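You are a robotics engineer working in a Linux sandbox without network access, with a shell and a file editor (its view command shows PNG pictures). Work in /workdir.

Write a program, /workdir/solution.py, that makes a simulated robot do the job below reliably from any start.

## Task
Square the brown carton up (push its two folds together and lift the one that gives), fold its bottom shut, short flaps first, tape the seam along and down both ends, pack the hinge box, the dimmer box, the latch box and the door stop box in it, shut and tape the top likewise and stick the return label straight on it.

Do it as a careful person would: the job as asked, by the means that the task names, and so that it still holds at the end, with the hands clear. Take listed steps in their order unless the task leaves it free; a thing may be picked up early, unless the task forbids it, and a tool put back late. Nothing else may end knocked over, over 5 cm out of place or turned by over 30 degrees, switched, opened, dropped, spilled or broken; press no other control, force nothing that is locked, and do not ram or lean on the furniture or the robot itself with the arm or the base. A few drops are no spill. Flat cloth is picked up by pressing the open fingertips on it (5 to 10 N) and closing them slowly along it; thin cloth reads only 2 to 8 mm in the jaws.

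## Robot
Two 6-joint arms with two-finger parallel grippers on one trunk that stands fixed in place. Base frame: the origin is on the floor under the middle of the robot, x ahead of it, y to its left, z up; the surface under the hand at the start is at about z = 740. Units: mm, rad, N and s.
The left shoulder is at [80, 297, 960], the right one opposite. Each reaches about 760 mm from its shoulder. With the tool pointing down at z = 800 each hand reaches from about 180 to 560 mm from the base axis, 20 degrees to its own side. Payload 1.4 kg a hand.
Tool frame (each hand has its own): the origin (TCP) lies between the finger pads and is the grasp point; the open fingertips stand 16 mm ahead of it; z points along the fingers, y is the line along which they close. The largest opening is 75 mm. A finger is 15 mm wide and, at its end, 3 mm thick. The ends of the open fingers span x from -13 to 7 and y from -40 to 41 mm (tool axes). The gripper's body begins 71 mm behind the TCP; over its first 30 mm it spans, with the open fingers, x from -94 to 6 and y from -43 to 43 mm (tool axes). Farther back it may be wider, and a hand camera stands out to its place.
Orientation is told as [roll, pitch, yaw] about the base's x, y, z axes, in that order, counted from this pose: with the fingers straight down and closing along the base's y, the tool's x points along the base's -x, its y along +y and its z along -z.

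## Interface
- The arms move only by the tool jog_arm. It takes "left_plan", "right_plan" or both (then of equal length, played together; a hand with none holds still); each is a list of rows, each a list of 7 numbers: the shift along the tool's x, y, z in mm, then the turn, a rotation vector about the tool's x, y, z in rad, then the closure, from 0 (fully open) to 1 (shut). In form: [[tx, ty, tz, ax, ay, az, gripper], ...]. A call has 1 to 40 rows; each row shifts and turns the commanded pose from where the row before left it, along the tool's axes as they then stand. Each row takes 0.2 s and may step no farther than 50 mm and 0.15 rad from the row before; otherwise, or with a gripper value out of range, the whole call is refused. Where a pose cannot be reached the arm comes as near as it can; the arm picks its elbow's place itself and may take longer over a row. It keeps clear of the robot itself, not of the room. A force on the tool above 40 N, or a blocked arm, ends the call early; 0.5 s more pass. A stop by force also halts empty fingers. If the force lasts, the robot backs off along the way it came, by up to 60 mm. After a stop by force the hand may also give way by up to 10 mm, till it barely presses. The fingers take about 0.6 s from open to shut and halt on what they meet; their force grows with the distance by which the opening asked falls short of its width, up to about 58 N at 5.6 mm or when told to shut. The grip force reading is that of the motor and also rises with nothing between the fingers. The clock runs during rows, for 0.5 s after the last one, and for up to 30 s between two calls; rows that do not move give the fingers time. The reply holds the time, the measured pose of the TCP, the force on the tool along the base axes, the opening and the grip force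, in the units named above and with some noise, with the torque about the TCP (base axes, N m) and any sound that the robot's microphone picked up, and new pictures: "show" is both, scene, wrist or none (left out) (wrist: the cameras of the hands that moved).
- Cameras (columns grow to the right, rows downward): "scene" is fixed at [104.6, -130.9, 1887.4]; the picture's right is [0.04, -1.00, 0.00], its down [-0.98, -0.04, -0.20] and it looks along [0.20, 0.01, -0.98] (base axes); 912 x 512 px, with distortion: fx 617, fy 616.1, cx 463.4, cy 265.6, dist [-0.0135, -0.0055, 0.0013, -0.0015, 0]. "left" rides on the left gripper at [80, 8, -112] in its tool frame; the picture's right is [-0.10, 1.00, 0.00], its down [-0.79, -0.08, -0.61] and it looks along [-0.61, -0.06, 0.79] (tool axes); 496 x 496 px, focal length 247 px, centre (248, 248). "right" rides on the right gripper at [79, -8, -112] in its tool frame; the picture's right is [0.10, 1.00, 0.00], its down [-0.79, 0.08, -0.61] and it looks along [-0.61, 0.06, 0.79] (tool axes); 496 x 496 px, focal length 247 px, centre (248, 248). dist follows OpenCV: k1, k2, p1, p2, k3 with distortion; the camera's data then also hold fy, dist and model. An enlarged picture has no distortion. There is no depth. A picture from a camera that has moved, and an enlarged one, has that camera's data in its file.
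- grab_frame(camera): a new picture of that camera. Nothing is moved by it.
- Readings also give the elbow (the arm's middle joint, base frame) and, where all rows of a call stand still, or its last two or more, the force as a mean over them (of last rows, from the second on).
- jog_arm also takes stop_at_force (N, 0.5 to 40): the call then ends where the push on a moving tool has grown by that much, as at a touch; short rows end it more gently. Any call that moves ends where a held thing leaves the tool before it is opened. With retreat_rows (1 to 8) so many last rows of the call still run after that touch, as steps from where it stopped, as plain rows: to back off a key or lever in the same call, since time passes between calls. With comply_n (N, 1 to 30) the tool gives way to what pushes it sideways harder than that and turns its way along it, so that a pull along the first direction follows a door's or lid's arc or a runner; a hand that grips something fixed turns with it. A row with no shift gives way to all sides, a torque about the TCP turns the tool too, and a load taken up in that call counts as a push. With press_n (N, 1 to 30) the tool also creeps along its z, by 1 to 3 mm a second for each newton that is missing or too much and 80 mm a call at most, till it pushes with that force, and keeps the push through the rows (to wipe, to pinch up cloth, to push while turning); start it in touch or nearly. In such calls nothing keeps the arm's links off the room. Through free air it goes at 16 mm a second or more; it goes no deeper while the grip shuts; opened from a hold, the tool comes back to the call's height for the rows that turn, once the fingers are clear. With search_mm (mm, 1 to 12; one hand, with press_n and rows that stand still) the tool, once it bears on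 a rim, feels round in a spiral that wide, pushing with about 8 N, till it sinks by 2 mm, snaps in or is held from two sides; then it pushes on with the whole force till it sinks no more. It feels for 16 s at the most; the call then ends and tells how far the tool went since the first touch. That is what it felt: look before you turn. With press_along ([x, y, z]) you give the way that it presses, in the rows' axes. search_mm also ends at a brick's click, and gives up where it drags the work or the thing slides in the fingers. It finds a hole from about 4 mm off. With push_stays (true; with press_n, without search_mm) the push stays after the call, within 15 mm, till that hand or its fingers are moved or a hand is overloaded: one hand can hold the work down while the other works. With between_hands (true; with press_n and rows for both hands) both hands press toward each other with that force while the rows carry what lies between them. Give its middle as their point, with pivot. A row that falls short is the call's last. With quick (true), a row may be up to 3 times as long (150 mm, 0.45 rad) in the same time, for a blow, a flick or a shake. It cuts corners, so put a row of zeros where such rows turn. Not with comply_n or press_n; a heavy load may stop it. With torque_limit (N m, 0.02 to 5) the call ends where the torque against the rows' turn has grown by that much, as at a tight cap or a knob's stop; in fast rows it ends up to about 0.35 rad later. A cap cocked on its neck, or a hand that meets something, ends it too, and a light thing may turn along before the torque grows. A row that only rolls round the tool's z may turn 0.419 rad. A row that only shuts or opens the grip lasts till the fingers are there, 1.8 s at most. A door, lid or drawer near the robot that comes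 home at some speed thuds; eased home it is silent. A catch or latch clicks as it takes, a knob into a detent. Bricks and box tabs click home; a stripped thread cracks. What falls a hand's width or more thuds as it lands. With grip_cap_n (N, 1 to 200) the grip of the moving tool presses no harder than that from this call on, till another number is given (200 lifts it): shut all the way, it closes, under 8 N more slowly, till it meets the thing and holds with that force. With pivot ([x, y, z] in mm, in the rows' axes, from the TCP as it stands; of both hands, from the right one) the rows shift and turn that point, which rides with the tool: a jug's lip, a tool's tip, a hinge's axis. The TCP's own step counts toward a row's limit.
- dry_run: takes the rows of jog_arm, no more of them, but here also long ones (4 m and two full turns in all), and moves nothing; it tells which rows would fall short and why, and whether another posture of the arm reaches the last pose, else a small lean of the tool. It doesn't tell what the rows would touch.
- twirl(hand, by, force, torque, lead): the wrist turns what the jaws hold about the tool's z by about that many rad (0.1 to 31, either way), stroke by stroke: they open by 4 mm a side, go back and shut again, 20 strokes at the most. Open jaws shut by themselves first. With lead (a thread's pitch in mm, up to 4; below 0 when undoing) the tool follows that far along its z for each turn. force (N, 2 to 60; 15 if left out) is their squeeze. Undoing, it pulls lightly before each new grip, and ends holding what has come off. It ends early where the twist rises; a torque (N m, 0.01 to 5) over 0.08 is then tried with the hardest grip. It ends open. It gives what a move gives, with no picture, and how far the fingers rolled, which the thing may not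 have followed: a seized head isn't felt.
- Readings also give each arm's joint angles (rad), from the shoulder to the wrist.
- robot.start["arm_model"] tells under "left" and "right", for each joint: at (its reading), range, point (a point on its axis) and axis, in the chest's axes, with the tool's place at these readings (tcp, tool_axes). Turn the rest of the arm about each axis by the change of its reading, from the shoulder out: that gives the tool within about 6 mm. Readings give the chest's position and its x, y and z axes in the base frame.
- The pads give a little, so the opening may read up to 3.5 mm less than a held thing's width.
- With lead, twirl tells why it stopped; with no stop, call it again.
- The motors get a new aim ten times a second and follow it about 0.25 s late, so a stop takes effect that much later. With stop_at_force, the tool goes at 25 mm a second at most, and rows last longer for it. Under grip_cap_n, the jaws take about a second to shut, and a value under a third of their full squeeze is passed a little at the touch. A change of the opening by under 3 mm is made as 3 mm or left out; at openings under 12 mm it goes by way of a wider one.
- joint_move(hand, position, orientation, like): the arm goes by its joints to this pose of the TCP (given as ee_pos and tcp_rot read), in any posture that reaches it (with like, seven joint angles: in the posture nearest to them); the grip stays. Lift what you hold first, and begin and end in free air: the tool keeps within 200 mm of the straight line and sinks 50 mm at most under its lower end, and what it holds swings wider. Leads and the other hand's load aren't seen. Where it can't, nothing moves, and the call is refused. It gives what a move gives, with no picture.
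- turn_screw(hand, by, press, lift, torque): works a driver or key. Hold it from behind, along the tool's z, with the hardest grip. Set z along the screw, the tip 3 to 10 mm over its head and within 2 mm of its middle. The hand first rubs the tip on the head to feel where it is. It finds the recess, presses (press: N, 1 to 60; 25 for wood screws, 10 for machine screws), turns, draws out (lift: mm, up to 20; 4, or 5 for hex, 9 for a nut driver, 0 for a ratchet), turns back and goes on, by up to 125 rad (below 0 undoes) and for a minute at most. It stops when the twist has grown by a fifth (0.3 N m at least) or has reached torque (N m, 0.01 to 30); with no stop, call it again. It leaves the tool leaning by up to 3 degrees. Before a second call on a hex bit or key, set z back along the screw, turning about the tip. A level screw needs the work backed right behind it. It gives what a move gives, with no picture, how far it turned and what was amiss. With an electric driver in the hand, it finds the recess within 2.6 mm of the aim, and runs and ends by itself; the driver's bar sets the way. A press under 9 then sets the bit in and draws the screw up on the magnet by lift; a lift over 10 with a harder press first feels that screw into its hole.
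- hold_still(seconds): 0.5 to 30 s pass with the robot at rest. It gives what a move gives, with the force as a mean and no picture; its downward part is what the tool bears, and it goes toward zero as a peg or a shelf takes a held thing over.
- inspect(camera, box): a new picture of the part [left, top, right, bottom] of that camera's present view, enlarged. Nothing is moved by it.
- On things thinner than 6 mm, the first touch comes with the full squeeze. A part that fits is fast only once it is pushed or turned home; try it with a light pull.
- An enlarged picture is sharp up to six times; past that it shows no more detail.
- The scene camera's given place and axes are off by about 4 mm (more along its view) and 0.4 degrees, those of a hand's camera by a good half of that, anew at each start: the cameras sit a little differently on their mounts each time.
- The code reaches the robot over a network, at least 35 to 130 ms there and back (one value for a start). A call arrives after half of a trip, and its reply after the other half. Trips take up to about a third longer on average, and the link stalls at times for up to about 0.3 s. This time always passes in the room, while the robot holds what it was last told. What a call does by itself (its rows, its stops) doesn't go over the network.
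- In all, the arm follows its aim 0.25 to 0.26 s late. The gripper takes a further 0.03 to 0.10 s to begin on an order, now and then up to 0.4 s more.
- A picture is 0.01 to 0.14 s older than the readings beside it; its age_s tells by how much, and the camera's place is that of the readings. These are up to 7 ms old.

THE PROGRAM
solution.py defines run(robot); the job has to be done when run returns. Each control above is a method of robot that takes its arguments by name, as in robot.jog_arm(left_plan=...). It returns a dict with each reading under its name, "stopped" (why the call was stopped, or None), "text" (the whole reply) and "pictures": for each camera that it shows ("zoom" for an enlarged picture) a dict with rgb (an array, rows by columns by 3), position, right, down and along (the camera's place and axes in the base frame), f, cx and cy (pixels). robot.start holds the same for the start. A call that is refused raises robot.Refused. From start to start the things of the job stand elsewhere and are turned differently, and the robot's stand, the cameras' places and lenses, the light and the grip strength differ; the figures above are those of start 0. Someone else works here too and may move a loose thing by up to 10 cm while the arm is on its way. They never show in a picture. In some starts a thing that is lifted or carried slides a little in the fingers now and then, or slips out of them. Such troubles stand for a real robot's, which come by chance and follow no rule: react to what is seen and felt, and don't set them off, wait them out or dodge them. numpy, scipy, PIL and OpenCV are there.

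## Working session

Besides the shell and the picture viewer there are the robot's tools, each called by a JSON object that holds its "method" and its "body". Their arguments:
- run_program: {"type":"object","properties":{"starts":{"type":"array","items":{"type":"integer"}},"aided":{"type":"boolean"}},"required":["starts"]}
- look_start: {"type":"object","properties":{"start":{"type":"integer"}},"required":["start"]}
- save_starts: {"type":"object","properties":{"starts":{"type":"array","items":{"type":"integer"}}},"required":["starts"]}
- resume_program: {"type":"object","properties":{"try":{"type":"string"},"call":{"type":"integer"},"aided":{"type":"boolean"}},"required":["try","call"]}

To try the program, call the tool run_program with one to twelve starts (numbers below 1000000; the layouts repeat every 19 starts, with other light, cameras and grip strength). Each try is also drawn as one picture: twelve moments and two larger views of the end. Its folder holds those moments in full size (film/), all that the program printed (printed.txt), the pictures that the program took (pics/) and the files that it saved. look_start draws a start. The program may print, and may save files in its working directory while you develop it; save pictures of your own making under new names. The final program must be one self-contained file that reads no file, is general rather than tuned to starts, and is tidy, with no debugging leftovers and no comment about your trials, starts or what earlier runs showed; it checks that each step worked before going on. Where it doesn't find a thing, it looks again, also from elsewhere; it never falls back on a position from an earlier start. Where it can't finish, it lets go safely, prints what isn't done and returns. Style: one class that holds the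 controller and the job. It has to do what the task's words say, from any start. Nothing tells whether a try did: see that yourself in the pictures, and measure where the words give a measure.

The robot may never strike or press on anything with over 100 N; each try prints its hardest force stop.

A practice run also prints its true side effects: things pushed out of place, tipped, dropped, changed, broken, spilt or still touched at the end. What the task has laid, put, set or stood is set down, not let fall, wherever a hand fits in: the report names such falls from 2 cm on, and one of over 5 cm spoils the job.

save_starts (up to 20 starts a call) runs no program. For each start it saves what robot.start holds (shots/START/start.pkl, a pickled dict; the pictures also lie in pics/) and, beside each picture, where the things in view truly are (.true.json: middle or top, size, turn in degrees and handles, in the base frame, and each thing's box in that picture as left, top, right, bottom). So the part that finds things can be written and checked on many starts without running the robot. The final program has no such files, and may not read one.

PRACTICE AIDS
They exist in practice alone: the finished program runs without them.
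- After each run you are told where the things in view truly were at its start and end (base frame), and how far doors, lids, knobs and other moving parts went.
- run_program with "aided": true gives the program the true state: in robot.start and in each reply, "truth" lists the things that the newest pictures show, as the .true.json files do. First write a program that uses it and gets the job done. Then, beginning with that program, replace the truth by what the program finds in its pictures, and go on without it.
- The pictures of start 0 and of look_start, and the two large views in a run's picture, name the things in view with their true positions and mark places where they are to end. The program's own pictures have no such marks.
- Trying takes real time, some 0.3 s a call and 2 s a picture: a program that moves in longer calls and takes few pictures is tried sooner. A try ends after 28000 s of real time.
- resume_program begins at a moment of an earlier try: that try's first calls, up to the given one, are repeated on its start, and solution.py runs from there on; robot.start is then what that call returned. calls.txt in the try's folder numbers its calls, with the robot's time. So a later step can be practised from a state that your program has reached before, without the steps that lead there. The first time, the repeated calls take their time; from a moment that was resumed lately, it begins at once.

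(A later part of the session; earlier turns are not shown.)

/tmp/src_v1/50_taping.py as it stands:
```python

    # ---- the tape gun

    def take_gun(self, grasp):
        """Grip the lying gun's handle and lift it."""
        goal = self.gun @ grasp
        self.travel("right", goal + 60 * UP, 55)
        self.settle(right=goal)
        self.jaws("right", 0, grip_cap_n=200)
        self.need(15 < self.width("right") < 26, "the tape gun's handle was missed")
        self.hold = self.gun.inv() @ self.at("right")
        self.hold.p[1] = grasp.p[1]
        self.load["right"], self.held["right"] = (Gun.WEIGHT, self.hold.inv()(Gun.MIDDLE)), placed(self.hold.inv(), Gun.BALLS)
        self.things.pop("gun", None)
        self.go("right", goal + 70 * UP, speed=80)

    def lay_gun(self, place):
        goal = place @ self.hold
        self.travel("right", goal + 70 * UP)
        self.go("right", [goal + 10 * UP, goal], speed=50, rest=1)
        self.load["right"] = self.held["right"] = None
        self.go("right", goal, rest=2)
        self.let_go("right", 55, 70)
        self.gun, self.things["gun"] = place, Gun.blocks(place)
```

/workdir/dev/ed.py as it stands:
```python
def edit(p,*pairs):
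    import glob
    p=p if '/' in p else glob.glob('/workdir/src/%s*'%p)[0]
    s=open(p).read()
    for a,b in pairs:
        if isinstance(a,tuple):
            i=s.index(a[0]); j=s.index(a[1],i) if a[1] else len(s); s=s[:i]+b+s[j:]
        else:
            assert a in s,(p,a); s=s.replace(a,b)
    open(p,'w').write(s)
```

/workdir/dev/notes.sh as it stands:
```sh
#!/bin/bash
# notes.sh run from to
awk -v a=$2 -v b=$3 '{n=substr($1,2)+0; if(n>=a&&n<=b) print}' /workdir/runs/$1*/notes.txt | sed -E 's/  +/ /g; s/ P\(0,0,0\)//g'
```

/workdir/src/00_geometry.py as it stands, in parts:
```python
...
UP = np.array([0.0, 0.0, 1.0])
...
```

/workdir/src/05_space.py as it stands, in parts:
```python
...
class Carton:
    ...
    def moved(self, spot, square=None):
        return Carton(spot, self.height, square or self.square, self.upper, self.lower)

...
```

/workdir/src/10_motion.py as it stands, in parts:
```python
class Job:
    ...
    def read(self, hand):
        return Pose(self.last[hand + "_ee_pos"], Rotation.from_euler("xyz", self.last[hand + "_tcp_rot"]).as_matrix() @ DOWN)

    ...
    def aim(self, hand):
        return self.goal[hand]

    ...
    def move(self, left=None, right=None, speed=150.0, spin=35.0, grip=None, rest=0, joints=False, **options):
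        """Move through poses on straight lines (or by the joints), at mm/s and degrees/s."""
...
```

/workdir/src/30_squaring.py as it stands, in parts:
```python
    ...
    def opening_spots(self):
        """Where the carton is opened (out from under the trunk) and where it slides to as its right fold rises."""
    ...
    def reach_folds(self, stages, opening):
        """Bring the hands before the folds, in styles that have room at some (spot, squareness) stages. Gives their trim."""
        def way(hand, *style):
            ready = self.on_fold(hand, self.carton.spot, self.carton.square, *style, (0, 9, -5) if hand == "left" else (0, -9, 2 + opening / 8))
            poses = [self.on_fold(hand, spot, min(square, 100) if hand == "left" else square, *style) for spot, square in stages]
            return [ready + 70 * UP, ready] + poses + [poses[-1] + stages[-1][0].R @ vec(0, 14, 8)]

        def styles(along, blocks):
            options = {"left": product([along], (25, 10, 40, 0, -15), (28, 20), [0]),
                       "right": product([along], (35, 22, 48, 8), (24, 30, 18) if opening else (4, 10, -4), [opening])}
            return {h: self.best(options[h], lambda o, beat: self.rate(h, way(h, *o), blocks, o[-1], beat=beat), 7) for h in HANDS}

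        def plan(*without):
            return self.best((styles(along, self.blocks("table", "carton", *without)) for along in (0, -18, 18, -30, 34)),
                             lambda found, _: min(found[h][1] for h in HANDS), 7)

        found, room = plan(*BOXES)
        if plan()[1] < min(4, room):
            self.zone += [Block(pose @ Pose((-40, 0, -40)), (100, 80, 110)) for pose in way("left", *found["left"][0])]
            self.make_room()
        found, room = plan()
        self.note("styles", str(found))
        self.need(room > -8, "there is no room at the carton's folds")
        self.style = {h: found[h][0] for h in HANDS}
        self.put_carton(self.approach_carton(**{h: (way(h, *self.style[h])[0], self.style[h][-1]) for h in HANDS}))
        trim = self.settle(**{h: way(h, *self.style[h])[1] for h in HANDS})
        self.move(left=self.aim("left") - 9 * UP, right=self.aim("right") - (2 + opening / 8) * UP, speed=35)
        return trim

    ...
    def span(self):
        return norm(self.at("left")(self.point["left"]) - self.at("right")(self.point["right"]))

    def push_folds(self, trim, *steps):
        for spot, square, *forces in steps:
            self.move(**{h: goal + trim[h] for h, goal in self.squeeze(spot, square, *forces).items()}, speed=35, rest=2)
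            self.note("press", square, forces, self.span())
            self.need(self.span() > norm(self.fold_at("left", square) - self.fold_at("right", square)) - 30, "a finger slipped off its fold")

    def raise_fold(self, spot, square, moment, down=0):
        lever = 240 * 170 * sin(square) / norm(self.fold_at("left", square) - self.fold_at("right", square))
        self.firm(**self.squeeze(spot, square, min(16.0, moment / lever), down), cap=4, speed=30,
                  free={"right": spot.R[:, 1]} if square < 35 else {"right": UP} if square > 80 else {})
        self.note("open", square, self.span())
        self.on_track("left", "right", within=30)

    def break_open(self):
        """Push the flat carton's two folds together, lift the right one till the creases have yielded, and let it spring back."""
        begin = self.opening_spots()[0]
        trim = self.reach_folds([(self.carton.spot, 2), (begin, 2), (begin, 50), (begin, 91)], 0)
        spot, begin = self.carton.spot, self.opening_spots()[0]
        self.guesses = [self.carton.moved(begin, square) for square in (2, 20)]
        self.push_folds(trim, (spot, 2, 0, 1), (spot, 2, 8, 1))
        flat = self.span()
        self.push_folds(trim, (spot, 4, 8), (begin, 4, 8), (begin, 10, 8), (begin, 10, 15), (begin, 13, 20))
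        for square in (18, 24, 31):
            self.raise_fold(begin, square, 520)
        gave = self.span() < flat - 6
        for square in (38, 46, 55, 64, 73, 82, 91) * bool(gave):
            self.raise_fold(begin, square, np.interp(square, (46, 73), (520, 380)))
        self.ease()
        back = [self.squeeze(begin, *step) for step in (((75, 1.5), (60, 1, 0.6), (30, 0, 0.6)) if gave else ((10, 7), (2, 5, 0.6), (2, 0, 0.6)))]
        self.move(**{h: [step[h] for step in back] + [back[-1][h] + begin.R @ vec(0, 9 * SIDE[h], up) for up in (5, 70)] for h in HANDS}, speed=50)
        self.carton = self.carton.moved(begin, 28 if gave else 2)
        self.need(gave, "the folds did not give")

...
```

View /workdir/runs/078_start13/film.png

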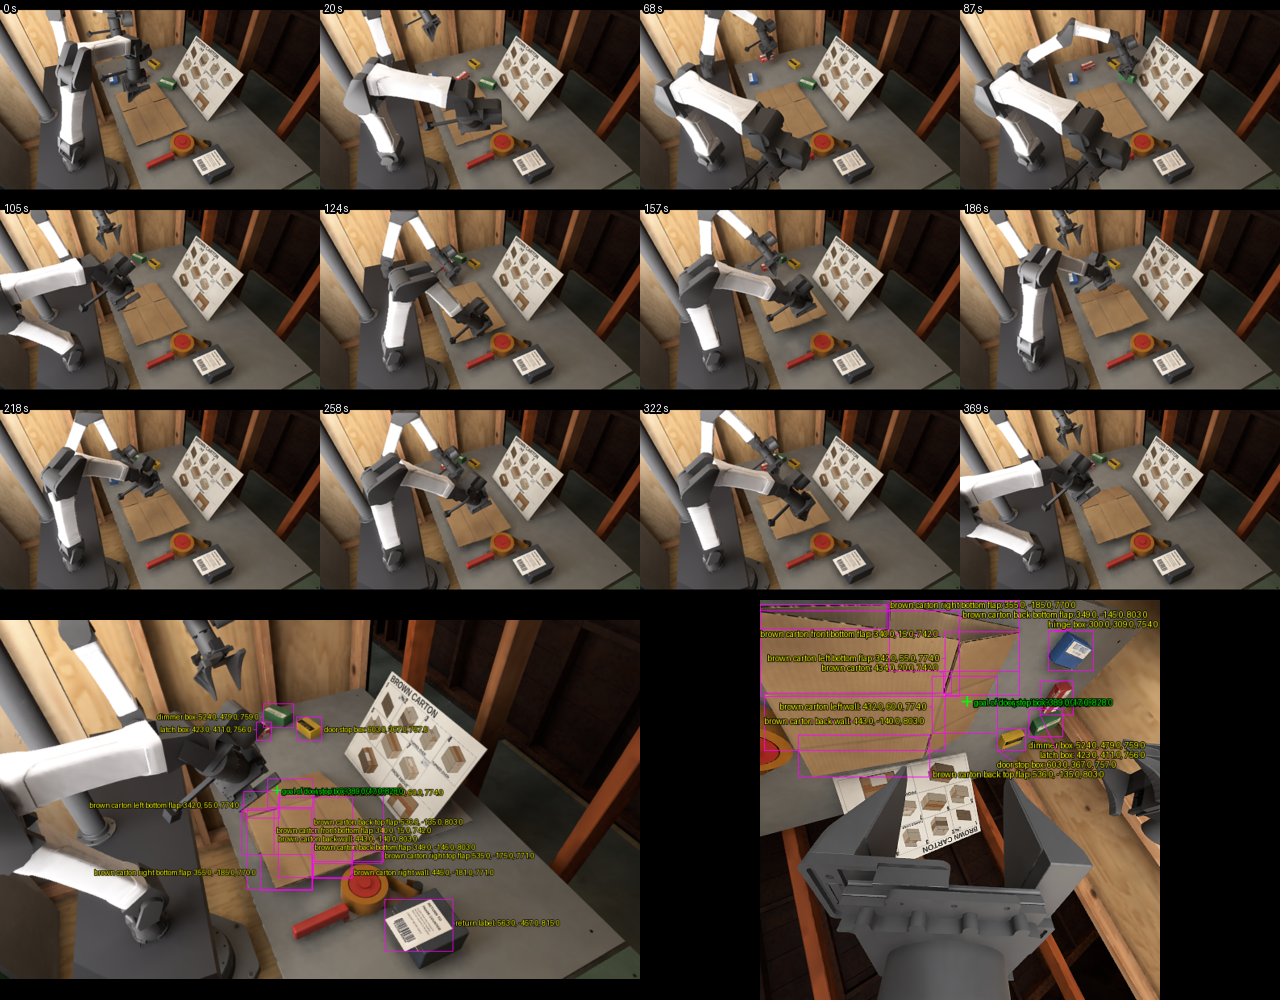

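```bash
cd /workdir && python3 - <<'E'
exec(open('/workdir/dev/ed.py').read())
edit('30', ('else (0, -9, 2 + opening / 8))','else (0, -9 - opening / 3, 2 + opening / 8))'),
('''        self.move(left=self.aim("left") - 9 * UP, right=self.aim("right") - (2 + opening / 8) * UP, speed=35)''','''        self.move(left=self.aim("left") - 9 * UP, right=self.aim("right") - (2 + opening / 8) * UP, speed=35)'''),
('''trim = self.reach_folds([(self.carton.spot, 2), (begin, 2), (begin, 50), (begin, 91)], 0)
        spot, begin = self.carton.spot, self.opening_spots()[0]
        self.guesses = [self.carton.moved(begin, square) for square in (2, 20)]
        self.push_folds(trim, (spot, 2, 0, 1), (spot, 2, 8, 1))
        flat = self.span()
        self.push_folds(trim, (spot, 4, 8), (begin, 4, 8), (begin, 10, 8), (begin, 10, 15), (begin, 13, 20))''',
'''trim = self.reach_folds([(self.carton.spot, first), (begin, first), (begin, 50), (begin, 91)], 0)
        spot, begin = self.carton.spot, self.opening_spots()[0]
        self.guesses = [self.carton.moved(begin, square) for square in (2, 20)]
        self.push_folds(trim, (spot, first, 0, 1), (spot, first, 8, 1))
        flat = self.span()
        self.push_folds(trim, (spot, first + 2, 8), *[(begin, first + up, force) for up, force in ((2, 8), (8, 8), (8, 15), (11, 20))])'''),
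('''        begin = self.opening_spots()[0]
        trim''','''        first, begin = self.carton.square, self.opening_spots()[0]
        trim'''),
('''        for square in (18, 24, 31):
            self.raise_fold(begin, square, 520)''','''        for square in np.linspace(first + 16, 31, 3):
            self.raise_fold(begin, square, 520)'''))
E
cat src/45_folding.py
```

```text
    # ---- flaps

    NEAR_STYLES = list(product((12, 18, 25), (-35, -55, -70), (0, 10, -10, 20, 30)))  # cant, place along the flap, lean

    @staticmethod
    def astride(hand, wall, lean, cant=0.0):
        """Tool axes that point down a wall and close across it, the wrist leaning toward the shoulder."""
        along = wall.R[:, 1] * np.sign(wall.R[:, 1] @ (wall.p - vec(60, 300 * SIDE[hand], 0)))
        return rot(wall.R[:, 1] * np.radians(cant)) @ pointing(heading(along), 90 - lean)

    def pinch(self, *hands):
        self.move(**{h: self.aim(h) for h in hands}, grip=1.0, rest=3, grip_cap_n=200)
        self.need(min(self.width(h) for h in hands) > 1.0, "a flap was missed")

    def let_go(self, hand, opening=40, rise=50):
        self.jaws(hand, opening, rest=1)
        self.go(hand, [self.raised(hand, rise / 2), self.raised(hand, rise)], speed=100)

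    def take_ends(self, spot, hands=HANDS):
        """Pinch the short flaps and set the carton square on a spot."""
        stages, grasps = [self.carton] + [self.carton.moved(self.carton.spot.toward(spot, t), 90) for t in np.linspace(0.125, 1, 8)], {}
        for hand in hands:
            def way(lean, k=HANDS.index(hand)):
                poses = [Pose(c.flap(k)(0, SIDE[hand] * 27, 74), self.astride(hand, c.wall(k)[0], lean)) for c in stages]
                return [poses[0] + (0, 0, 40)] + poses

            grasps[hand] = way(*self.choose(hand, way, product((20, 28, 36, 44, 12, 52)), self.blocks("carton", *self.packed()), 55,
                                            enough=6, least=-4, what="taking a short flap"))
        self.approach_carton(**{h: (grasps[h][0], 55) for h in hands})
        self.move(**{h: grasps[h][1] for h in hands}, speed=70)
        self.pinch(*hands)
        self.move(**{h: grasps[h][2:] for h in hands}, speed=60, spin=20, rest=1)
        self.put_carton(stages[-1])
        self.point = {h: vec(0, 0, 16) for h in HANDS}

    def tuck(self, hand, k):
        """Push a short flap in, far enough past shut to make up for its springing back. The other hand holds the carton."""
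        wall, other = self.carton.wall(k)[0], OTHER[hand]
        hold = self.aim(other).ahead(0)

        def pose(lean, angle):
            radius, opening = np.interp(angle, (100, 134), (60, 36)), min(4 + angle, 36)
            flap = self.carton.flap(k, 1, angle)
            point = flap(0, SIDE[hand] * 27, radius)
            goal = tip_at(point - wall.R[:, 0] * opening / 2, self.astride(hand, wall, lean))
            return goal.pushing(-flap.R[:, 0] * min(240, 15 * angle) / radius, point)

        lean, = self.choose(hand, lambda lean: [pose(lean, a) for a in (30, 85, 134)], product((10, 18, 26, 32)),
                            self.blocks("carton", *self.packed()) + self.carton.blocks()[6:8], 36, self.balls(other), enough=5, least=-8, what="a short flap")
        angles = [a for a in (5, 12, 20, 30, 42, 55, 70, 85, 100, 112, 122) if a > self.carton.upper[k]]
        if angles[0] > 30:
            self.travel(hand, pose(lean, angles[0]).ahead(0) + 50 * UP, 36)
        for angle in angles + ([127, 128] if self.packed() else [130, 134]):
            goal = pose(lean, angle)
            self.firm(**{hand: goal, other: hold.pushing(-goal.push[:3] * (1, 1, 0) - 5 * UP)}, free={other: UP},
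                      grip={hand: 1 - min(4 + angle, 36) / 75})
            self.note("push", angle)
            self.on_track(hand)
            self.carton.upper[k] = max(0, angle - 52)
        self.ease()
        self.move(**{hand: [pose(lean, 112), pose(lean, 85).ahead(0)], other: hold}, speed=90)
        self.let_go(hand, 36, 100)
        self.carton.upper[k] = 78

    def keel(self, cant):
        """The shut right fingers with their long back edge level on both short flaps."""
        R = self.carton.pose.R @ rz(90) @ rx(cant) @ pointing(0, 50, 180)
        return Pose(self.carton.pose(-22, 52, Carton.SHORT + 1) - R @ vec(-8, 0, 16), R)

    def on_side(self, k, y, R, angle, opening=0.0, push=0.0, slant=0.0):
        """The outer pad's end on a long flap, pushing down on it at a slant toward the seam."""
        side = 1 - 2 * (k % 2)
        point = self.carton.flap(k, 1, angle)(min(opening, 2), side * y, 66)
        outward = R[:, 1] * np.sign(side * R[:, 1] @ self.carton.pose.R[:, 0])
        force = self.carton.pose.R @ ry(side * slant) @ UP * -push
        return tip_at(point - outward * opening / 2, R).pushing(force, point)

    def on_far(self, lean, angle, tilt, *push):
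        return self.on_side(2, 94, self.carton.pose.R @ ry(-tilt) @ pointing(-90, 90 - lean), angle, *push)

    def on_near(self, cant, y, lean, angle, *push):
        return self.on_side(3, y, self.carton.pose.R @ ry(-cant) @ pointing(90, 90 - lean, 180), angle, *push)

    def fold_in(self):
        """Fold the short flaps in and the far flap half over them, and turn the carton onto the spot for taping.
        The hands stay on the long flaps."""
        upright = [hand for hand, angle in zip(HANDS, self.carton.upper) if angle < 30]
        if upright:
            self.take_ends(self.fold_spot, upright)
        if self.carton.upper[0] < 75:
            self.tuck("left", 0)
        around, far, near = self.blocks("carton", *self.packed()), self.on_far, self.on_near

        def turned(pose, t=1.0, spot=self.tape_spot):
            turn = self.carton.spot.toward(spot, t) @ self.carton.spot.inv()
            return Pose(turn(pose.p), turn.R @ pose.R, np.r_[turn.R @ pose.push[:3], turn.R @ pose.push[3:]])

        def turn_to(spot, *hands):
            self.move(**{h: [turned(self.aim(h), t, spot) for t in np.linspace(0.125, 1, 8)] for h in hands}, speed=50, spin=15, rest=1)
            self.put_carton(self.carton.moved(spot))

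        lean, = self.choose("left", lambda lean: [far(lean, 0, 0), far(lean, 42, 42), turned(far(lean, 42, 42))],
                            product((42, 36, 30, 24)), around, 20, enough=6, what="the far flap")
        self.travel("left", far(lean, self.carton.upper[2], 0) + 45 * UP, 56)
        self.go("left", [far(lean, self.carton.upper[2], 0), far(lean, 0, 0)], speed=70)
        self.pinch("left")
        if not upright:
            turn_to(self.fold_spot, "left")
        carton = self.carton
        if carton.upper[1] < 75:
            self.tuck("right", 1)
        keel = self.keel(*self.choose("right", lambda cant: [self.keel(cant) + up * UP for up in (100, 0)], product((0, -8, -14)),
                                      around + carton.blocks()[6:8], 0, enough=4, least=-8, what="the short flaps"))
        self.travel("right", keel + 100 * UP, 0)
        self.point["right"] = keel.inv()(carton.pose(-22, 0, Carton.SHORT))
        for up, force in ((15, 0), (2, 2), (0, 3), (0, 3)):
            self.firm(right=(keel + up * UP).pushing(-force * UP, keel(self.point["right"])), cap=5)
            self.note("keel")
        self.go("left", [far(lean, angle, angle, 0, 6, 8) for angle in range(0, 43, 6)], speed=60, spin=25)
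        self.note("far")
        self.on_track("left")
        self.ease()
        self.go("right", [keel + 15 * UP, keel + 95 * UP])
        carton.upper[2], self.point["right"] = 42, vec(0, 0, 16)
        option = self.choose("right", lambda *o: [near(25, *o[1:], 0).ahead(-40), near(*o, 0)] + [turned(near(*o, a, 36)) for a in (0, 35, 90)],
                             self.NEAR_STYLES, around, 40, enough=10, what="the near flap")
        self.travel("right", near(25, *option[1:], 0).ahead(-40), 50)
        self.go("right", [near(*option, 0), near(*option, -option[0])], speed=70)
        self.pinch("right")
        turn_to(self.tape_spot, *HANDS)
        self.note("turned")

    def press_shut(self):
        """Press the long flaps down, the far one first. The left hand stays on both."""
        carton, around, far, near = self.carton, self.blocks("carton", *self.packed()), self.on_far, self.on_near
        begin = np.minimum(carton.upper, 50)
        lean, = self.choose("left", lambda lean: [far(lean, 42, 42), far(lean, 90, -10)], product((42, 36, 30, 24)), around, 20, enough=6,
                            what="the far flap")
        hold = self.aim("right") if self.grip["right"] == 1 else None
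        styles = sorted(self.NEAR_STYLES, key=lambda o: near(*o, -o[0]).off(hold, 100)) if hold else self.NEAR_STYLES
        option = self.choose("right", lambda *o: [near(*o, a, 36) for a in (begin[3], 35, 90)], styles, around, 40, enough=4, what="the near flap")
        beside = near(*option, begin[3], 0 if hold else 22) + 6 * UP
        if not hold:
            self.travel_both(left=(far(lean, begin[2], 36, 30) + 50 * UP, 30), right=(near(25, *option[1:], begin[3], 22) + 40 * UP, 36))
        for angle in (42, 46, 52, 60, 70, 80, 90, 91, 92):
            if angle >= begin[2] if hold else angle > max(50, begin[2]):
                opening = np.interp(angle, (42, 46, 60, 91, 92), (0, 20, 36, 36, 0))
                goal = far(lean, min(angle, 91), np.interp(angle, (46, 90), (42, -10)), opening, 8, (0.85 if hold else 0.4) * (90 - angle))
                helper = {"right": hold.pushing(-goal.push[:3] * (0.7, 0.7, 0) - 4 * UP)} if hold else {}
                self.firm(left=goal, **helper, grip={"left": 1 - opening / 75}, free={"right": UP})
                self.note("far", angle)
                self.need(self.at("left").p[2] < goal.p[2] + 18, "the far flap jammed")
                carton.upper[2] = min(angle, 90)
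        self.ease()
        hold = far(lean, 90, -10)
        self.move(left=hold.pushing(-20 * UP, hold(0, 0, 16)), right=beside, grip={"right": 1 - 36 / 75}, rest=1)
        hold = self.resting("left")
        for angle in (0, 8, 16, 26, 38, 50, 64, 78, 90, 90):
            if angle >= begin[3]:
                goal = near(*option, angle, 36, min(8, 3 + angle / 6), 0.55 * (90 - angle))
                self.firm(right=goal, left=hold.pushing(-goal.push[:3] * (0.6, 0.6, 0) - 20 * UP, hold(0, 0, 16)),
                          free={"left": UP, "right": carton.flap(3, 1, angle).R[:, 2]})
                self.note("near", angle)
                self.need(self.at("right").p[2] < goal.p[2] + 20, "the near flap jammed")
                carton.upper[3] = angle
        self.ease()
        self.go("left", far(lean, 90, -10, 0, 8))
        self.go("left", far(lean, 90, -10, 44, 8), grip=1 - 44 / 75, speed=50, rest=1)
        self.move(left=far(lean, 90, 0, 44).pushing(-18 * UP, carton.pose(0, 94, 52)))
        self.go("right", [self.aim("right").ahead(0), self.raised("right", 50)], speed=80)
        self.note("pin")
        carton.upper[:2] = 90
```

```bash
cd /workdir && dev/notes.sh 078_start10 150 205 | cut -c1-190; echo; dev/notes.sh 078_start9 190 270 | cut -c1-190
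```

```text
#150 push 30 |l e(-3,5,1) P(2,-4,-3) w34 |r e(-3,3,-2) P(0,3,-5) w3
#151 push 42 |l e(-2,2,-1) P(2,-4,-4) w37 |r e(-3,2,-2) P(0,2,-5) w3
#152 push 55 |l e(-2,1,0) P(1,-3,-4) w37 |r e(-2,1,-2) P(1,1,-5) w3
#153 push 70 |l e(-1,1,-2) P(1,-2,-5) w37 |r e(-1,0,-2) P(1,0,-5) w3
#154 push 85 |l e(-2,2,-1) P(1,-1,-5) w37 |r e(0,-2,-1) P(2,-1,-5) w3
#155 push 100 |l e(-2,3,-2) P(1,-1,-4) w37 |r e(0,-3,-2) P(2,-1,-5) w3
#156 push 112 |l e(2,-3,-2) P(0,0,-5) w37 |r e(0,-3,-2) P(3,-2,-5) w3
#157 push 122 |l e(4,-7,-4) P(0,1,-4) w37 |r e(0,-3,-2) P(3,-3,-5) w3
#158 push 130 |l e(4,-6,-5) P(-1,3,-3) w37 |r e(1,-3,-2) P(3,-4,-5) w3
#159 push 134 |l e(1,0,-2) P(-2,4,-2) w37 |r e(1,-3,-2) P(4,-4,-5) w3
#166 push 5 |l e(-2,0,-2) P(0,-1,-5) w3 |r e(0,1,2) P(0,1,0) w9
#167 push 12 |l e(-2,-2,-2) P(1,-3,-5) w3 |r e(-1,2,2) P(-1,3,-1) w17
#168 push 20 |l e(-1,-2,-2) P(2,-3,-5) w3 |r e(-1,-1,3) P(-1,3,-2) w24
#169 push 30 |l e(-1,-2,-2) P(2,-3,-5) w3 |r e(2,-7,3) P(-1,3,-3) w34
#170 push 42 |l e(-1,-2,-2) P(1,-2,-5) w3 |r e(0,-1,3) P(-1,3,-5) w37
#171 push 55 |l e(-1,-1,-2) P(1,-1,-5) w3 |r e(2,-4,8) P(0,3,-6) w37
#172 push 70 |l e(0,0,-3) P(1,0,-5) w3 |r e(7,-12,11) P(0,3,-8) w37
#173 push 85 |l e(0,3,-3) P(1,1,-5) w3 |r e(7,-7,17) P(0,3,-10) w37
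#173 TROUBLE the right hand was held back |l e(0,3,-3) P(1,1,-5) w3 |r e(7,-7,17) P(0,3,-10) w37 lbf=73 lw=87 rbf=60 (339,-23,876) -69.0
#182 carton 0 [417. 17. 20.9 89.9] 56.2 |l e(0,1,-1) w75 |r e(0,-1,-1) w75
#182 carton #182 (417,17,21) sq89 sc56 err(0,3,0,3) (73,36,-1,-2) (0,0,0,0)
#186 carton 0 [416. 19. 19.3 89.8] 57.4 |l e(0,1,-1) w75 |r e(-2,0,0) w55
#186 carton #186 (416,19,19) sq89 sc57 err(0,5,-1,3) (73,36,-1,-2) (0,0,0,0)
#193 push 20 |l e(0,-2,-3) P(1,-3,-5) w3 |r e(-8,14,-3) P(-1,3,-1) w24
#194 push 30 |l e(0,-2,-2) P(1,-3,-5) w3 |r e(-5,6,0) P(-1,2,-1) w34
#195 push 42 |l e(0,-2,-3) P(1,-2,-5) w3 |r e(0,-2,1) P(0,1,-2) w37
#196 push 55 |l e(1,0,-3) P(1,-1,-5) w3 |r e(4,-9,5) P(0,0,-3) w37
#197 push 70 |l e(0,0,-3) P(0,-1,-5) w3 |r e(7,-16,11) P(1,1,-4) w37
#197 TROUBLE the right hand was held back |l e(0,0,-3) P(0,-1,-5) w3 |r e(7,-16,11) P(1,1,-4) w37 lbf=72 lw=87 rbf=39 (338,-18,876) -69.0

#193 turned |l e(-2,-5,-3) P(0,-1,-6) w3 |r e(-5,-3,-1) w3 Bbf=42 fbf=-16 lbf=87 lw=91 rbf=85 (422,-76,876) -34.0
#195 far 42 |l e(-2,-7,-3) P(-3,-4,-6) w3 |r e(-5,0,-1) P(2,3,-4) w3
#196 far 46 |l e(-2,-5,-2) P(-2,-3,-6) w20 |r e(-5,-1,-2) P(2,3,-4) w3
#197 far 52 |l e(0,-2,2) P(-1,-2,-7) w28 |r e(-5,-1,-2) P(3,3,-4) w3
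#198 far 60 |l e(-1,-1,1) P(-1,-2,-7) w36 |r e(-4,-2,-1) P(3,2,-4) w3
#199 far 70 |l e(-2,0,-4) P(0,-1,-8) w36 |r e(-4,-1,-2) P(3,2,-4) w3
#200 far 80 |l e(1,4,-5) P(1,1,-8) w36 |r e(-3,-1,-2) P(2,2,-4) w3
#201 far 90 |l e(3,7,6) P(1,1,-7) w36 |r e(-2,-1,-2) P(2,1,-4) w3
#202 far 91 |l e(4,6,7) P(2,0,-9) w36 |r e(-2,-1,-2) P(2,1,-4) w3
#203 far 92 |l e(11,-5,9) P(2,-2,-11) w0 |r e(-2,-2,-2) P(3,1,-4) w3
#205 near 0 |l e(-4,-4,-1) P(-1,-1,-20) w0 |r e(1,-1,-2) P(1,2,-2) w36
#206 near 8 |l e(-4,-4,-1) P(-1,-1,-20) w0 |r e(3,0,-4) P(2,3,-3) w36
#207 near 16 |l e(-5,-4,-2) P(0,-1,-20) w0 |r e(2,-1,-8) P(2,3,-4) w36
#208 near 26 |l e(-2,0,-3) P(0,-1,-20) w0 |r e(0,-4,-11) P(2,3,-6) w36
#209 near 38 |l e(-1,1,-3) P(0,-1,-20) w0 |r e(-5,-10,-17) P(1,3,-7) w36
#210 near 50 |l e(2,4,-3) P(1,0,-20) w0 |r e(-9,-14,-20) P(1,2,-7) w36
#211 near 64 |l e(3,5,-3) P(1,0,-20) w0 |r e(-15,-19,-23) P(0,1,-7) w36
#212 near 78 |l e(5,5,-2) P(1,-1,-20) w0 |r e(-18,-24,-11) P(-1,-1,-5) w36
#213 near 90 |l e(4,4,-2) P(1,-1,-20) w0 |r e(-19,-26,2) P(-1,-2,-5) w36
#214 near 90 |l e(4,4,-2) P(1,-1,-20) w0 |r e(-19,-26,2) P(-1,-2,-5) w36
#218 pin |l e(5,4,-1) P(0,0,-18) w44 |r e(-2,-13,-13) w36 Bbf=90 fbf=-3 ftf=-2 lbf=92 ltf=2 lw=88 rbf=90 (460,-44,878) -25.0
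#223 search gun 0 [ 406.9 -261. 59.7] 68.7 |l e(5,4,-1) P(0,0,-18) w44 |r e(1,0,-3) w55
#232 held [-1.4 -0.5 0.9 -0.2 -1.8 -0.2] 63.9 |l e(5,3,-1) P(0,0,-18) w44 |r e(-5,-2,-11) w22
#234 carton 0 [477.5 22.1 61.9 90. ] 64.6 |l e(5,3,-1) P(0,0,-18) w44 |r e(-5,-2,-11) w22
#234 carton #234 (478,22,62) sq89 sc64 err(-20,15,-3,1) (92,90,90,-3) (2,0,0,0)
#235 roll -149.5 6 [ -8.9 -147.1 -1.7] |l e(3,0,-1) P(0,0,-18) w44 |r e(-6,-7,-8) w22
#236 roll -140.5 6 [ -2.6 -135.8 -6.1] |l e(2,0,-1) P(0,0,-18) w44 |r e(-5,0,-12) P(0,1,0) w22
#237 roll -136.5 6 [ -1.6 -136.6 5.3] |l e(1,1,-2) P(-1,0,-18) w44 |r e(-1,-1,-1) P(0,0,1) w22
#238 roll -132.5 6 [ -3.8 -133.1 5.9] |l e(2,0,-1) P(0,0,-18) w44 |r e(-1,-4,0) P(-2,1,1) w22
#239 roll -131.5 6 [ 0.2 -129.2 5.2] |l e(2,1,-1) P(1,-1,-18) w44 |r e(-2,1,-1) P(-4,3,1) w22
#240 roll -131.5 6 [ 1.2 -126.4 6.1] |l e(2,1,-1) P(1,-1,-18) w44 |r e(-4,3,0) P(-6,4,1) w22
#241 roll -131.5 15 [ 3.3 -126.8 16.1] |l e(0,1,0) P(0,-1,-18) w44 |r e(-3,5,1) P(-5,3,2) w22
#242 roll -131.5 24 [ 2.5 -126.2 25.7] |l e(0,2,-1) P(0,-1,-18) w44 |r e(-3,5,2) P(-5,3,2) w22
#243 roll -131.5 33 [ 1.4 -125.1 39. ] |l e(-1,2,0) P(1,-1,-18) w44 |r e(-5,4,6) P(-5,3,2) w22
#244 roll -131.5 39 [ 1.4 -124.8 43.4] |l e(-2,1,0) P(1,-2,-18) w44 |r e(-5,4,4) P(-5,3,2) w22
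#245 roll -131.5 42 [ 1.3 -125.7 44.5] |l e(-1,2,0) P(1,-2,-18) w44 |r e(-4,4,3) P(-4,3,1) w22
#246 roll -131.5 43 [ 0.9 -132. 43. ] |l e(1,-1,0) P(0,-1,-18) w44 |r e(1,1,0) P(-1,1,1) w22
#247 roll -131.5 54 [ -0.5 -133. 57.7] |l e(0,-2,-1) P(-1,-1,-18) w44 |r e(1,-1,4) P(0,0,1) w22
#248 roll -131.5 66 [ -1. -130.2 67.1] |l e(1,-1,-1) P(-1,0,-18) w44 |r e(-2,0,1) P(0,1,1) w22
#249 roll -128.5 70.2 [ -1.1 -127.1 70.6] |l e(1,0,-1) P(-2,0,-18) w44 |r e(-2,0,0) P(0,1,1) w22
#250 roll -118.5 69.2 [ -1.5 -126.1 64.7] |l e(0,-1,-2) P(-2,0,-18) w44 |r e(6,-5,-5) P(1,1,-1) w22
#251 roll -114 64.2 [ 1.3 -122.2 67.2] |l e(1,-1,-2) P(-2,0,-18) w44 |r e(8,-3,3) P(0,1,0) w22
#252 roll -113 64.2 [ 0.2 -119.9 64.7] |l e(1,0,-2) P(-2,0,-18) w44 |r e(6,-3,0) P(-1,1,-3) w22
#253 roll -112 64.2 [ -2.9 -121.6 58.9] |l e(0,0,-2) P(-2,0,-18) w44 |r e(7,-7,-5) P(-1,1,-7) w22
#254 roll -98 64.2 [ -3. -121.7 59.3] |l e(0,0,-3) P(-2,0,-18) w44 |r e(19,-14,-5) P(-2,1,-7) w22
#255 roll -80 64.2 [ -6.8 -74.9 55.6] |l e(0,1,-3) P(-2,0,-18) w44 |r e(-8,-4,-9) P(-3,2,-7) w22
#256 roll -60 64.2 [ -6.5 -71.7 56.1] |l e(0,2,-4) P(-2,0,-18) w44 |r e(7,-11,-8) P(-2,3,-7) w22
#257 roll -40 64.2 [ -6.1 -50.7 56.7] |l e(-1,1,-3) P(-2,0,-18) w45 |r e(7,-10,-8) P(-2,4,-7) w22
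#258 roll -20 64.2 [ -5.3 -26.4 57. ] |l e(0,0,-1) P(-2,0,-18) w44 |r e(3,-8,-7) P(-2,4,-7) w22
#259 roll 0 64.2 [-3.6 -4.7 57.5] |l e(0,1,-2) P(-2,0,-18) w44 |r e(2,-5,-7) P(-2,5,-7) w22
#263 roll 0 64.2 [ 9.2 23.4 57.7] |l e(1,3,-1) P(0,0,-16) w0 |r e(-16,19,-7) P(-2,6,-7) w22
#263 TROUBLE the right hand was held back |l e(1,3,-1) P(0,0,-16) w0 |r e(-16,19,-7) P(-2,6,-7) w22 Bbf=90 Btf=16 fbf=-3 lbf=90 lw=88 rbf=90 (450,-17,876) -22.0
```

```bash
cd /workdir && for s in 11 12; do dev/notes.sh 078_start$s 0 900 | grep " turned\| far [89]\| near \| pin" | cut -c1-170 | head -16; done; cat src/50_taping.py
```

```text
#214 turned |l e(-2,-3,-1) P(0,-1,-6) w3 |r e(-5,-3,2) w3 Bbf=41 fbf=-16 lbf=86 lw=89 rbf=86 (404,-105,876) -35.0
#221 far 80 |l e(2,5,-4) P(0,0,-7) w36 |r e(-2,-2,2) P(2,2,-4) w3
#222 far 90 |l e(3,7,5) P(0,1,-7) w36 |r e(-2,-2,2) P(2,1,-4) w3
#223 far 91 |l e(3,6,6) P(0,0,-8) w36 |r e(-2,-2,2) P(2,2,-4) w3
#224 far 92 |l e(3,2,8) P(1,-2,-10) w0 |r e(-3,-2,2) P(2,2,-4) w3
#226 near 0 |l e(0,1,-3) P(-1,-1,-20) w0 |r e(0,-3,-1) P(1,2,-2) w36
#227 near 8 |l e(1,1,-3) P(-1,-2,-20) w0 |r e(0,-2,-2) P(2,3,-3) w36
#228 near 16 |l e(1,2,-2) P(-1,-2,-20) w0 |r e(-1,-4,-2) P(2,4,-4) w36
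#229 near 26 |l e(2,3,0) P(-2,-3,-20) w0 |r e(-1,-3,0) P(2,5,-6) w36
#230 near 38 |l e(2,3,-2) P(-2,-3,-20) w0 |r e(2,0,-2) P(2,5,-7) w36
#231 near 50 |l e(2,2,-2) P(-2,-3,-20) w0 |r e(1,-1,-3) P(2,4,-8) w36
#232 near 64 |l e(1,1,-1) P(-1,-2,-20) w0 |r e(0,-2,-4) P(1,3,-8) w36
#233 near 78 |l e(0,0,-2) P(-1,-2,-20) w0 |r e(-2,-5,-6) P(0,2,-7) w36
#234 near 90 |l e(0,0,-1) P(-1,-1,-20) w0 |r e(-3,-7,1) P(0,1,-7) w36
#235 near 90 |l e(0,0,-2) P(-1,-1,-20) w0 |r e(-3,-7,1) P(-1,1,-7) w36
#239 pin |l e(1,3,0) P(0,0,-18) w44 |r e(-1,-1,2) w36 Bbf=90 fbf=90 lbf=90 lw=88 rbf=90 (406,-104,876) -34.0
#217 turned |l e(-1,-3,-2) P(0,-1,-6) w3 |r e(-1,-2,-1) w3 Bbf=42 fbf=-16 lbf=87 lw=90 rbf=86 (404,-90,876) -33.0
#224 far 80 |l e(2,5,-5) P(0,1,-7) w36 |r e(0,-2,-1) P(1,1,-4) w3
#225 far 90 |l e(3,7,0) P(0,2,-6) w36 |r e(0,-2,-1) P(0,1,-4) w3
#226 far 91 |l e(2,6,1) P(0,1,-6) w36 |r e(0,-2,-1) P(0,1,-4) w3
#227 far 92 |l e(2,3,4) P(0,0,-7) w0 |r e(-1,-2,-1) P(0,1,-4) w3
#229 near 0 |l e(1,1,-5) P(-1,-1,-20) w0 |r e(1,0,0) P(1,2,-2) w36
#230 near 8 |l e(1,1,-5) P(-1,-2,-20) w0 |r e(0,-3,-1) P(2,3,-3) w36
#231 near 16 |l e(1,1,-3) P(-1,-2,-20) w0 |r e(-1,-4,-1) P(2,3,-4) w36
#232 near 26 |l e(1,1,-6) P(-2,-3,-20) w0 |r e(-1,-3,-1) P(2,4,-6) w36
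#233 near 38 |l e(1,2,-6) P(-2,-3,-20) w0 |r e(2,1,-2) P(2,4,-7) w36
#234 near 50 |l e(1,2,-5) P(-1,-2,-20) w0 |r e(2,1,-3) P(2,3,-7) w36
#235 near 64 |l e(1,1,-5) P(-1,-2,-20) w0 |r e(2,1,-5) P(1,2,-7) w36
#236 near 78 |l e(0,1,-5) P(-1,-2,-20) w0 |r e(0,-1,-4) P(0,1,-7) w36
#237 near 90 |l e(1,0,-4) P(0,-1,-20) w0 |r e(0,-2,-5) P(-1,0,-6) w36
#238 near 90 |l e(1,0,-4) P(-1,-1,-20) w0 |r e(0,-2,-5) P(-1,0,-5) w36
#242 pin |l e(-1,4,-2) P(0,0,-18) w44 |r e(1,-3,1) w36 Bbf=90 fbf=90 lbf=90 lw=89 rbf=90 (404,-90,876) -33.0

    # ---- the tape gun

    def move_gun(self, spot, grasp):
        def step():
            if self.carried["right"] or self.take("right", "gun", grasp):
                self.set_down("right", spot)
                self.find("gun")

        self.repeat(step, lambda: self.spots["gun"].off(spot, 120) < 28 and not self.carried["right"], "moving the tape gun", ["right"])

    def gun_rest(self):
        """A place where the gun lies turned so that the hand can grip it both ways round."""
        blocks = self.blocks("table", "gun") + self.zone[3:]

        def rating(spot, beat):
            place = spot @ Gun.LYING
            worst = min(self.on_table(spot.p) - 30, self.on_table(place.p), *[distance(placed(place + up * UP, Gun.BALLS), blocks) - 6 for up in (0, 45)])
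            way = [spot @ grasp + up * UP for grasp in (Gun.BACKHAND, Gun.FOREHAND) for up in (0, 75)] if worst > beat else []
            return min(worst, self.rate("right", way, blocks, 55, beat=beat))

        places = [spot_at(x, y, yaw) for x, y, yaw in
                  sorted(product(range(220, 640, 20), range(-620, -150, 20), range(-110, 131, 10)), key=lambda o: np.hypot(o[0] - 350, o[1] + 300))]
        place, room = self.best(places, rating, 14)
        self.note("rest", place.p, place.yaw(), room)
        self.need(room > 0, "there is no room to turn the tape gun")
        return place

    def plan_stroke(self, carton, hold, blocks):
        """The gun's tilt down the last wall, the left hand's pose that steadies the carton meanwhile, and their rating."""
        hold = Gun.LYING.inv() @ hold
        kept, self.held["right"] = self.held["right"], placed(hold.inv(), Gun.BALLS)
        found = []
        for tilt in (46, 58, 70):
            way = [carton @ Pose((0, y, z), Gun.upright(t)) @ hold for y, z, t in ((-150, 10, 5), (-135, 70, 5), (142, 70, tilt), (142, 12, tilt))]
            other = np.vstack([self.balls("right", pose, 20) for pose in way[2:]])
            poses = (tip_at(carton(66, y, Carton.HALF[2] + 3), pointing(bearing, dip, roll))
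                     for dip, roll, y, bearing in product((48, 36, 26), (0, -45, -90), (20, 70, -30), (-85, -100, -70)))
            steady, rating = self.best(poses, lambda p, beat: self.rate("left", [p], blocks, 0, other, beat=beat), 15)
            found.append((tilt, steady, min(rating, self.rate("right", way, blocks, 20))))
            if found[-1][2] >= 15:
                break
        self.held["right"] = kept
        return max(found, key=lambda plan: plan[2])

    def tape(self):
        """Draw the gun up the right end, along the seam and down the left end, while the left hand holds the carton."""
        carton = self.carton.pose
        holder = [self.resting("left"), 18.0]
        last_tilt, steady, _ = self.plan_stroke(carton, self.hold["right"], self.blocks("carton"))
        wall, top = Carton.HALF[1] + Gun.ROLLER - 4, Carton.HALF[2] + Gun.ROLLER

        def gun(y, z, tilt):
            return carton @ Pose((0, y, z), Gun.upright(tilt)) @ Gun.LYING.inv() @ self.hold["right"]

        def roll(y, z, tilt, ahead=0.0, up=0.0, free=None):
            force, self.point["right"] = carton.R @ vec(0, ahead, up), self.hold["right"].inv()(Gun.LYING.p)
            hold = holder[0].pushing(-holder[1] * UP - force * (0.5, 0.5, 0), holder[0](0, 0, 16))
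            self.need(self.firm(right=gun(y, z, tilt).pushing(force, carton(0, y, z)), left=hold, cap=6,
                                free={"left": UP, **({"right": carton.R[:, free]} if free else {})}), "the tape gun was stopped")
            self.note("roll", y, z, carton.inv()(self.at("right")(self.point["right"])))
            self.on_track("right", within=26)
            return carton.inv()(self.at("right")(self.point["right"]))

        self.travel("right", gun(-wall - 24, 20, 5))
        self.find_held("right")
        self.find_carton()
        carton = self.carton.pose
        for gap, force in ((18, 0), (9, 0), (5, 0), (1, 2), (0, 5), (0, 7)):
            roll(-wall - gap, 6, 5, force, 0, force and 1)
        for z, force in ((15, 6), (24, 6), (33, 6), (39, 6), (42, 5), (43, 1.5), (54, 0.5), (66, 0)):
            roll(-wall, z, 5, force, 1, force and 1)
        for _ in range(4):
            if roll(3 - wall, top + 6, 5, 0, 1)[2] > top + 2:
                break
        roll(13 - wall, top + 5, 10)
        for y, force in ((-114, 0), (-113, 3), (-112, 7), (-98, 7), (-80, 7), (-60, 7), (-40, 7), (-20, 7), (0, 7)):
            roll(y, top, 15, 0.1 * force, -force, 2)
        self.ease("left")
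        self.go("left", [holder[0], holder[0] + 35 * UP], speed=60)
        self.travel("left", steady + 30 * UP, 0)
        self.go("left", [steady, steady.pushing(-16 * UP, steady(0, 0, 16))], speed=60)
        holder[:] = self.resting("left"), 16.0
        for y in (0, 20, 40, 60, 80, 97, 108, 113):
            roll(y, top, np.interp(y, (0, 97), (20, last_tilt)), 0.7, -7, 2)
        roll(114, top + 2, last_tilt)
        for y, z in ((wall + 3, top + 3), (wall + 9, top - 8), (wall + 8, 42), (wall + 5, 40)):
            roll(y, z, last_tilt)
        for z, force in ((40, 2), (40, 6), (32, 6), (24, 6), (15, 6), (8, 6)):
            roll(wall, z, last_tilt, -force, -0.1 * force, 1)
        roll(wall + 6, 8, 30, -3, 0, 1)  # the blade comes onto the tape
        roll(wall + 20, 25, 40)
        self.ease()
        self.move(left=[steady, steady + 35 * UP], right=gun(wall + 20, 90, 40), speed=80)
        self.point["right"] = vec(0, 0, 16)

    def taped(self):
        """Whether the flaps lie shut, with tape all along the seam and down both ends."""
        if self.see_carton().upper.min() < 85:
            return False
        carton, (_, wall, top) = self.carton.pose, Carton.HALF
        strips = [(UP, [(0, y, top) for y in range(-110, 111, 20)])] + [
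            (carton.R[:, 1] * end, [(0, end * wall, z) for z in (42, 34, 26, 20)]) for end in (1, -1)]
        for hand, (facing, strip) in zip(HANDS, strips[1:]):
            self.watch(hand, carton(strip[0]), facing=facing)
        views, bare = self.screened(self.views_of(carton.p, 200)), 0
        for facing, strip in strips:
            points, contrasts = carton(vec(strip)[:, None] + np.outer((-48, 48, -8, 8), (1, 0, 0))), [np.full(len(strip), np.nan)]
            for view in views:
                pixels, seen = view.sees(points)
                shades = np.log(view.sample(pixels, cv2.blur(view.rgb, (3, 3))) + 8.0)
                shades[~seen | (unit(view.pose.p - points) @ facing < 0.15)] = np.nan
                contrasts.append(np.fmax(*np.fmin.reduce(norm(shades[:, 2:, None] - shades[:, None, :2]), 2).T))
            self.note("tint", np.fmax.reduce(contrasts) * 100)
            bare += np.sum(np.fmax.reduce(contrasts) < 0.12)
        return bare < 2

    def seal(self):
        """Shut the upper flaps and tape them."""
        try:
            if self.carton.upper[2] < 25:
                self.fold_in()
            self.press_shut()
            self.repeat(lambda: self.take("right", "gun", Gun.BACKHAND), lambda: self.carried["right"], "taking the tape gun", ["right"])
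            self.tape()
        except Failed:
            self.carton, self.guesses = self.carton.sprung(), [self.carton] * int(self.carton.upper.min() > 85)
            raise
        self.guesses = [self.carton.sprung()]
        self.move_gun(self.rest, Gun.BACKHAND)
```

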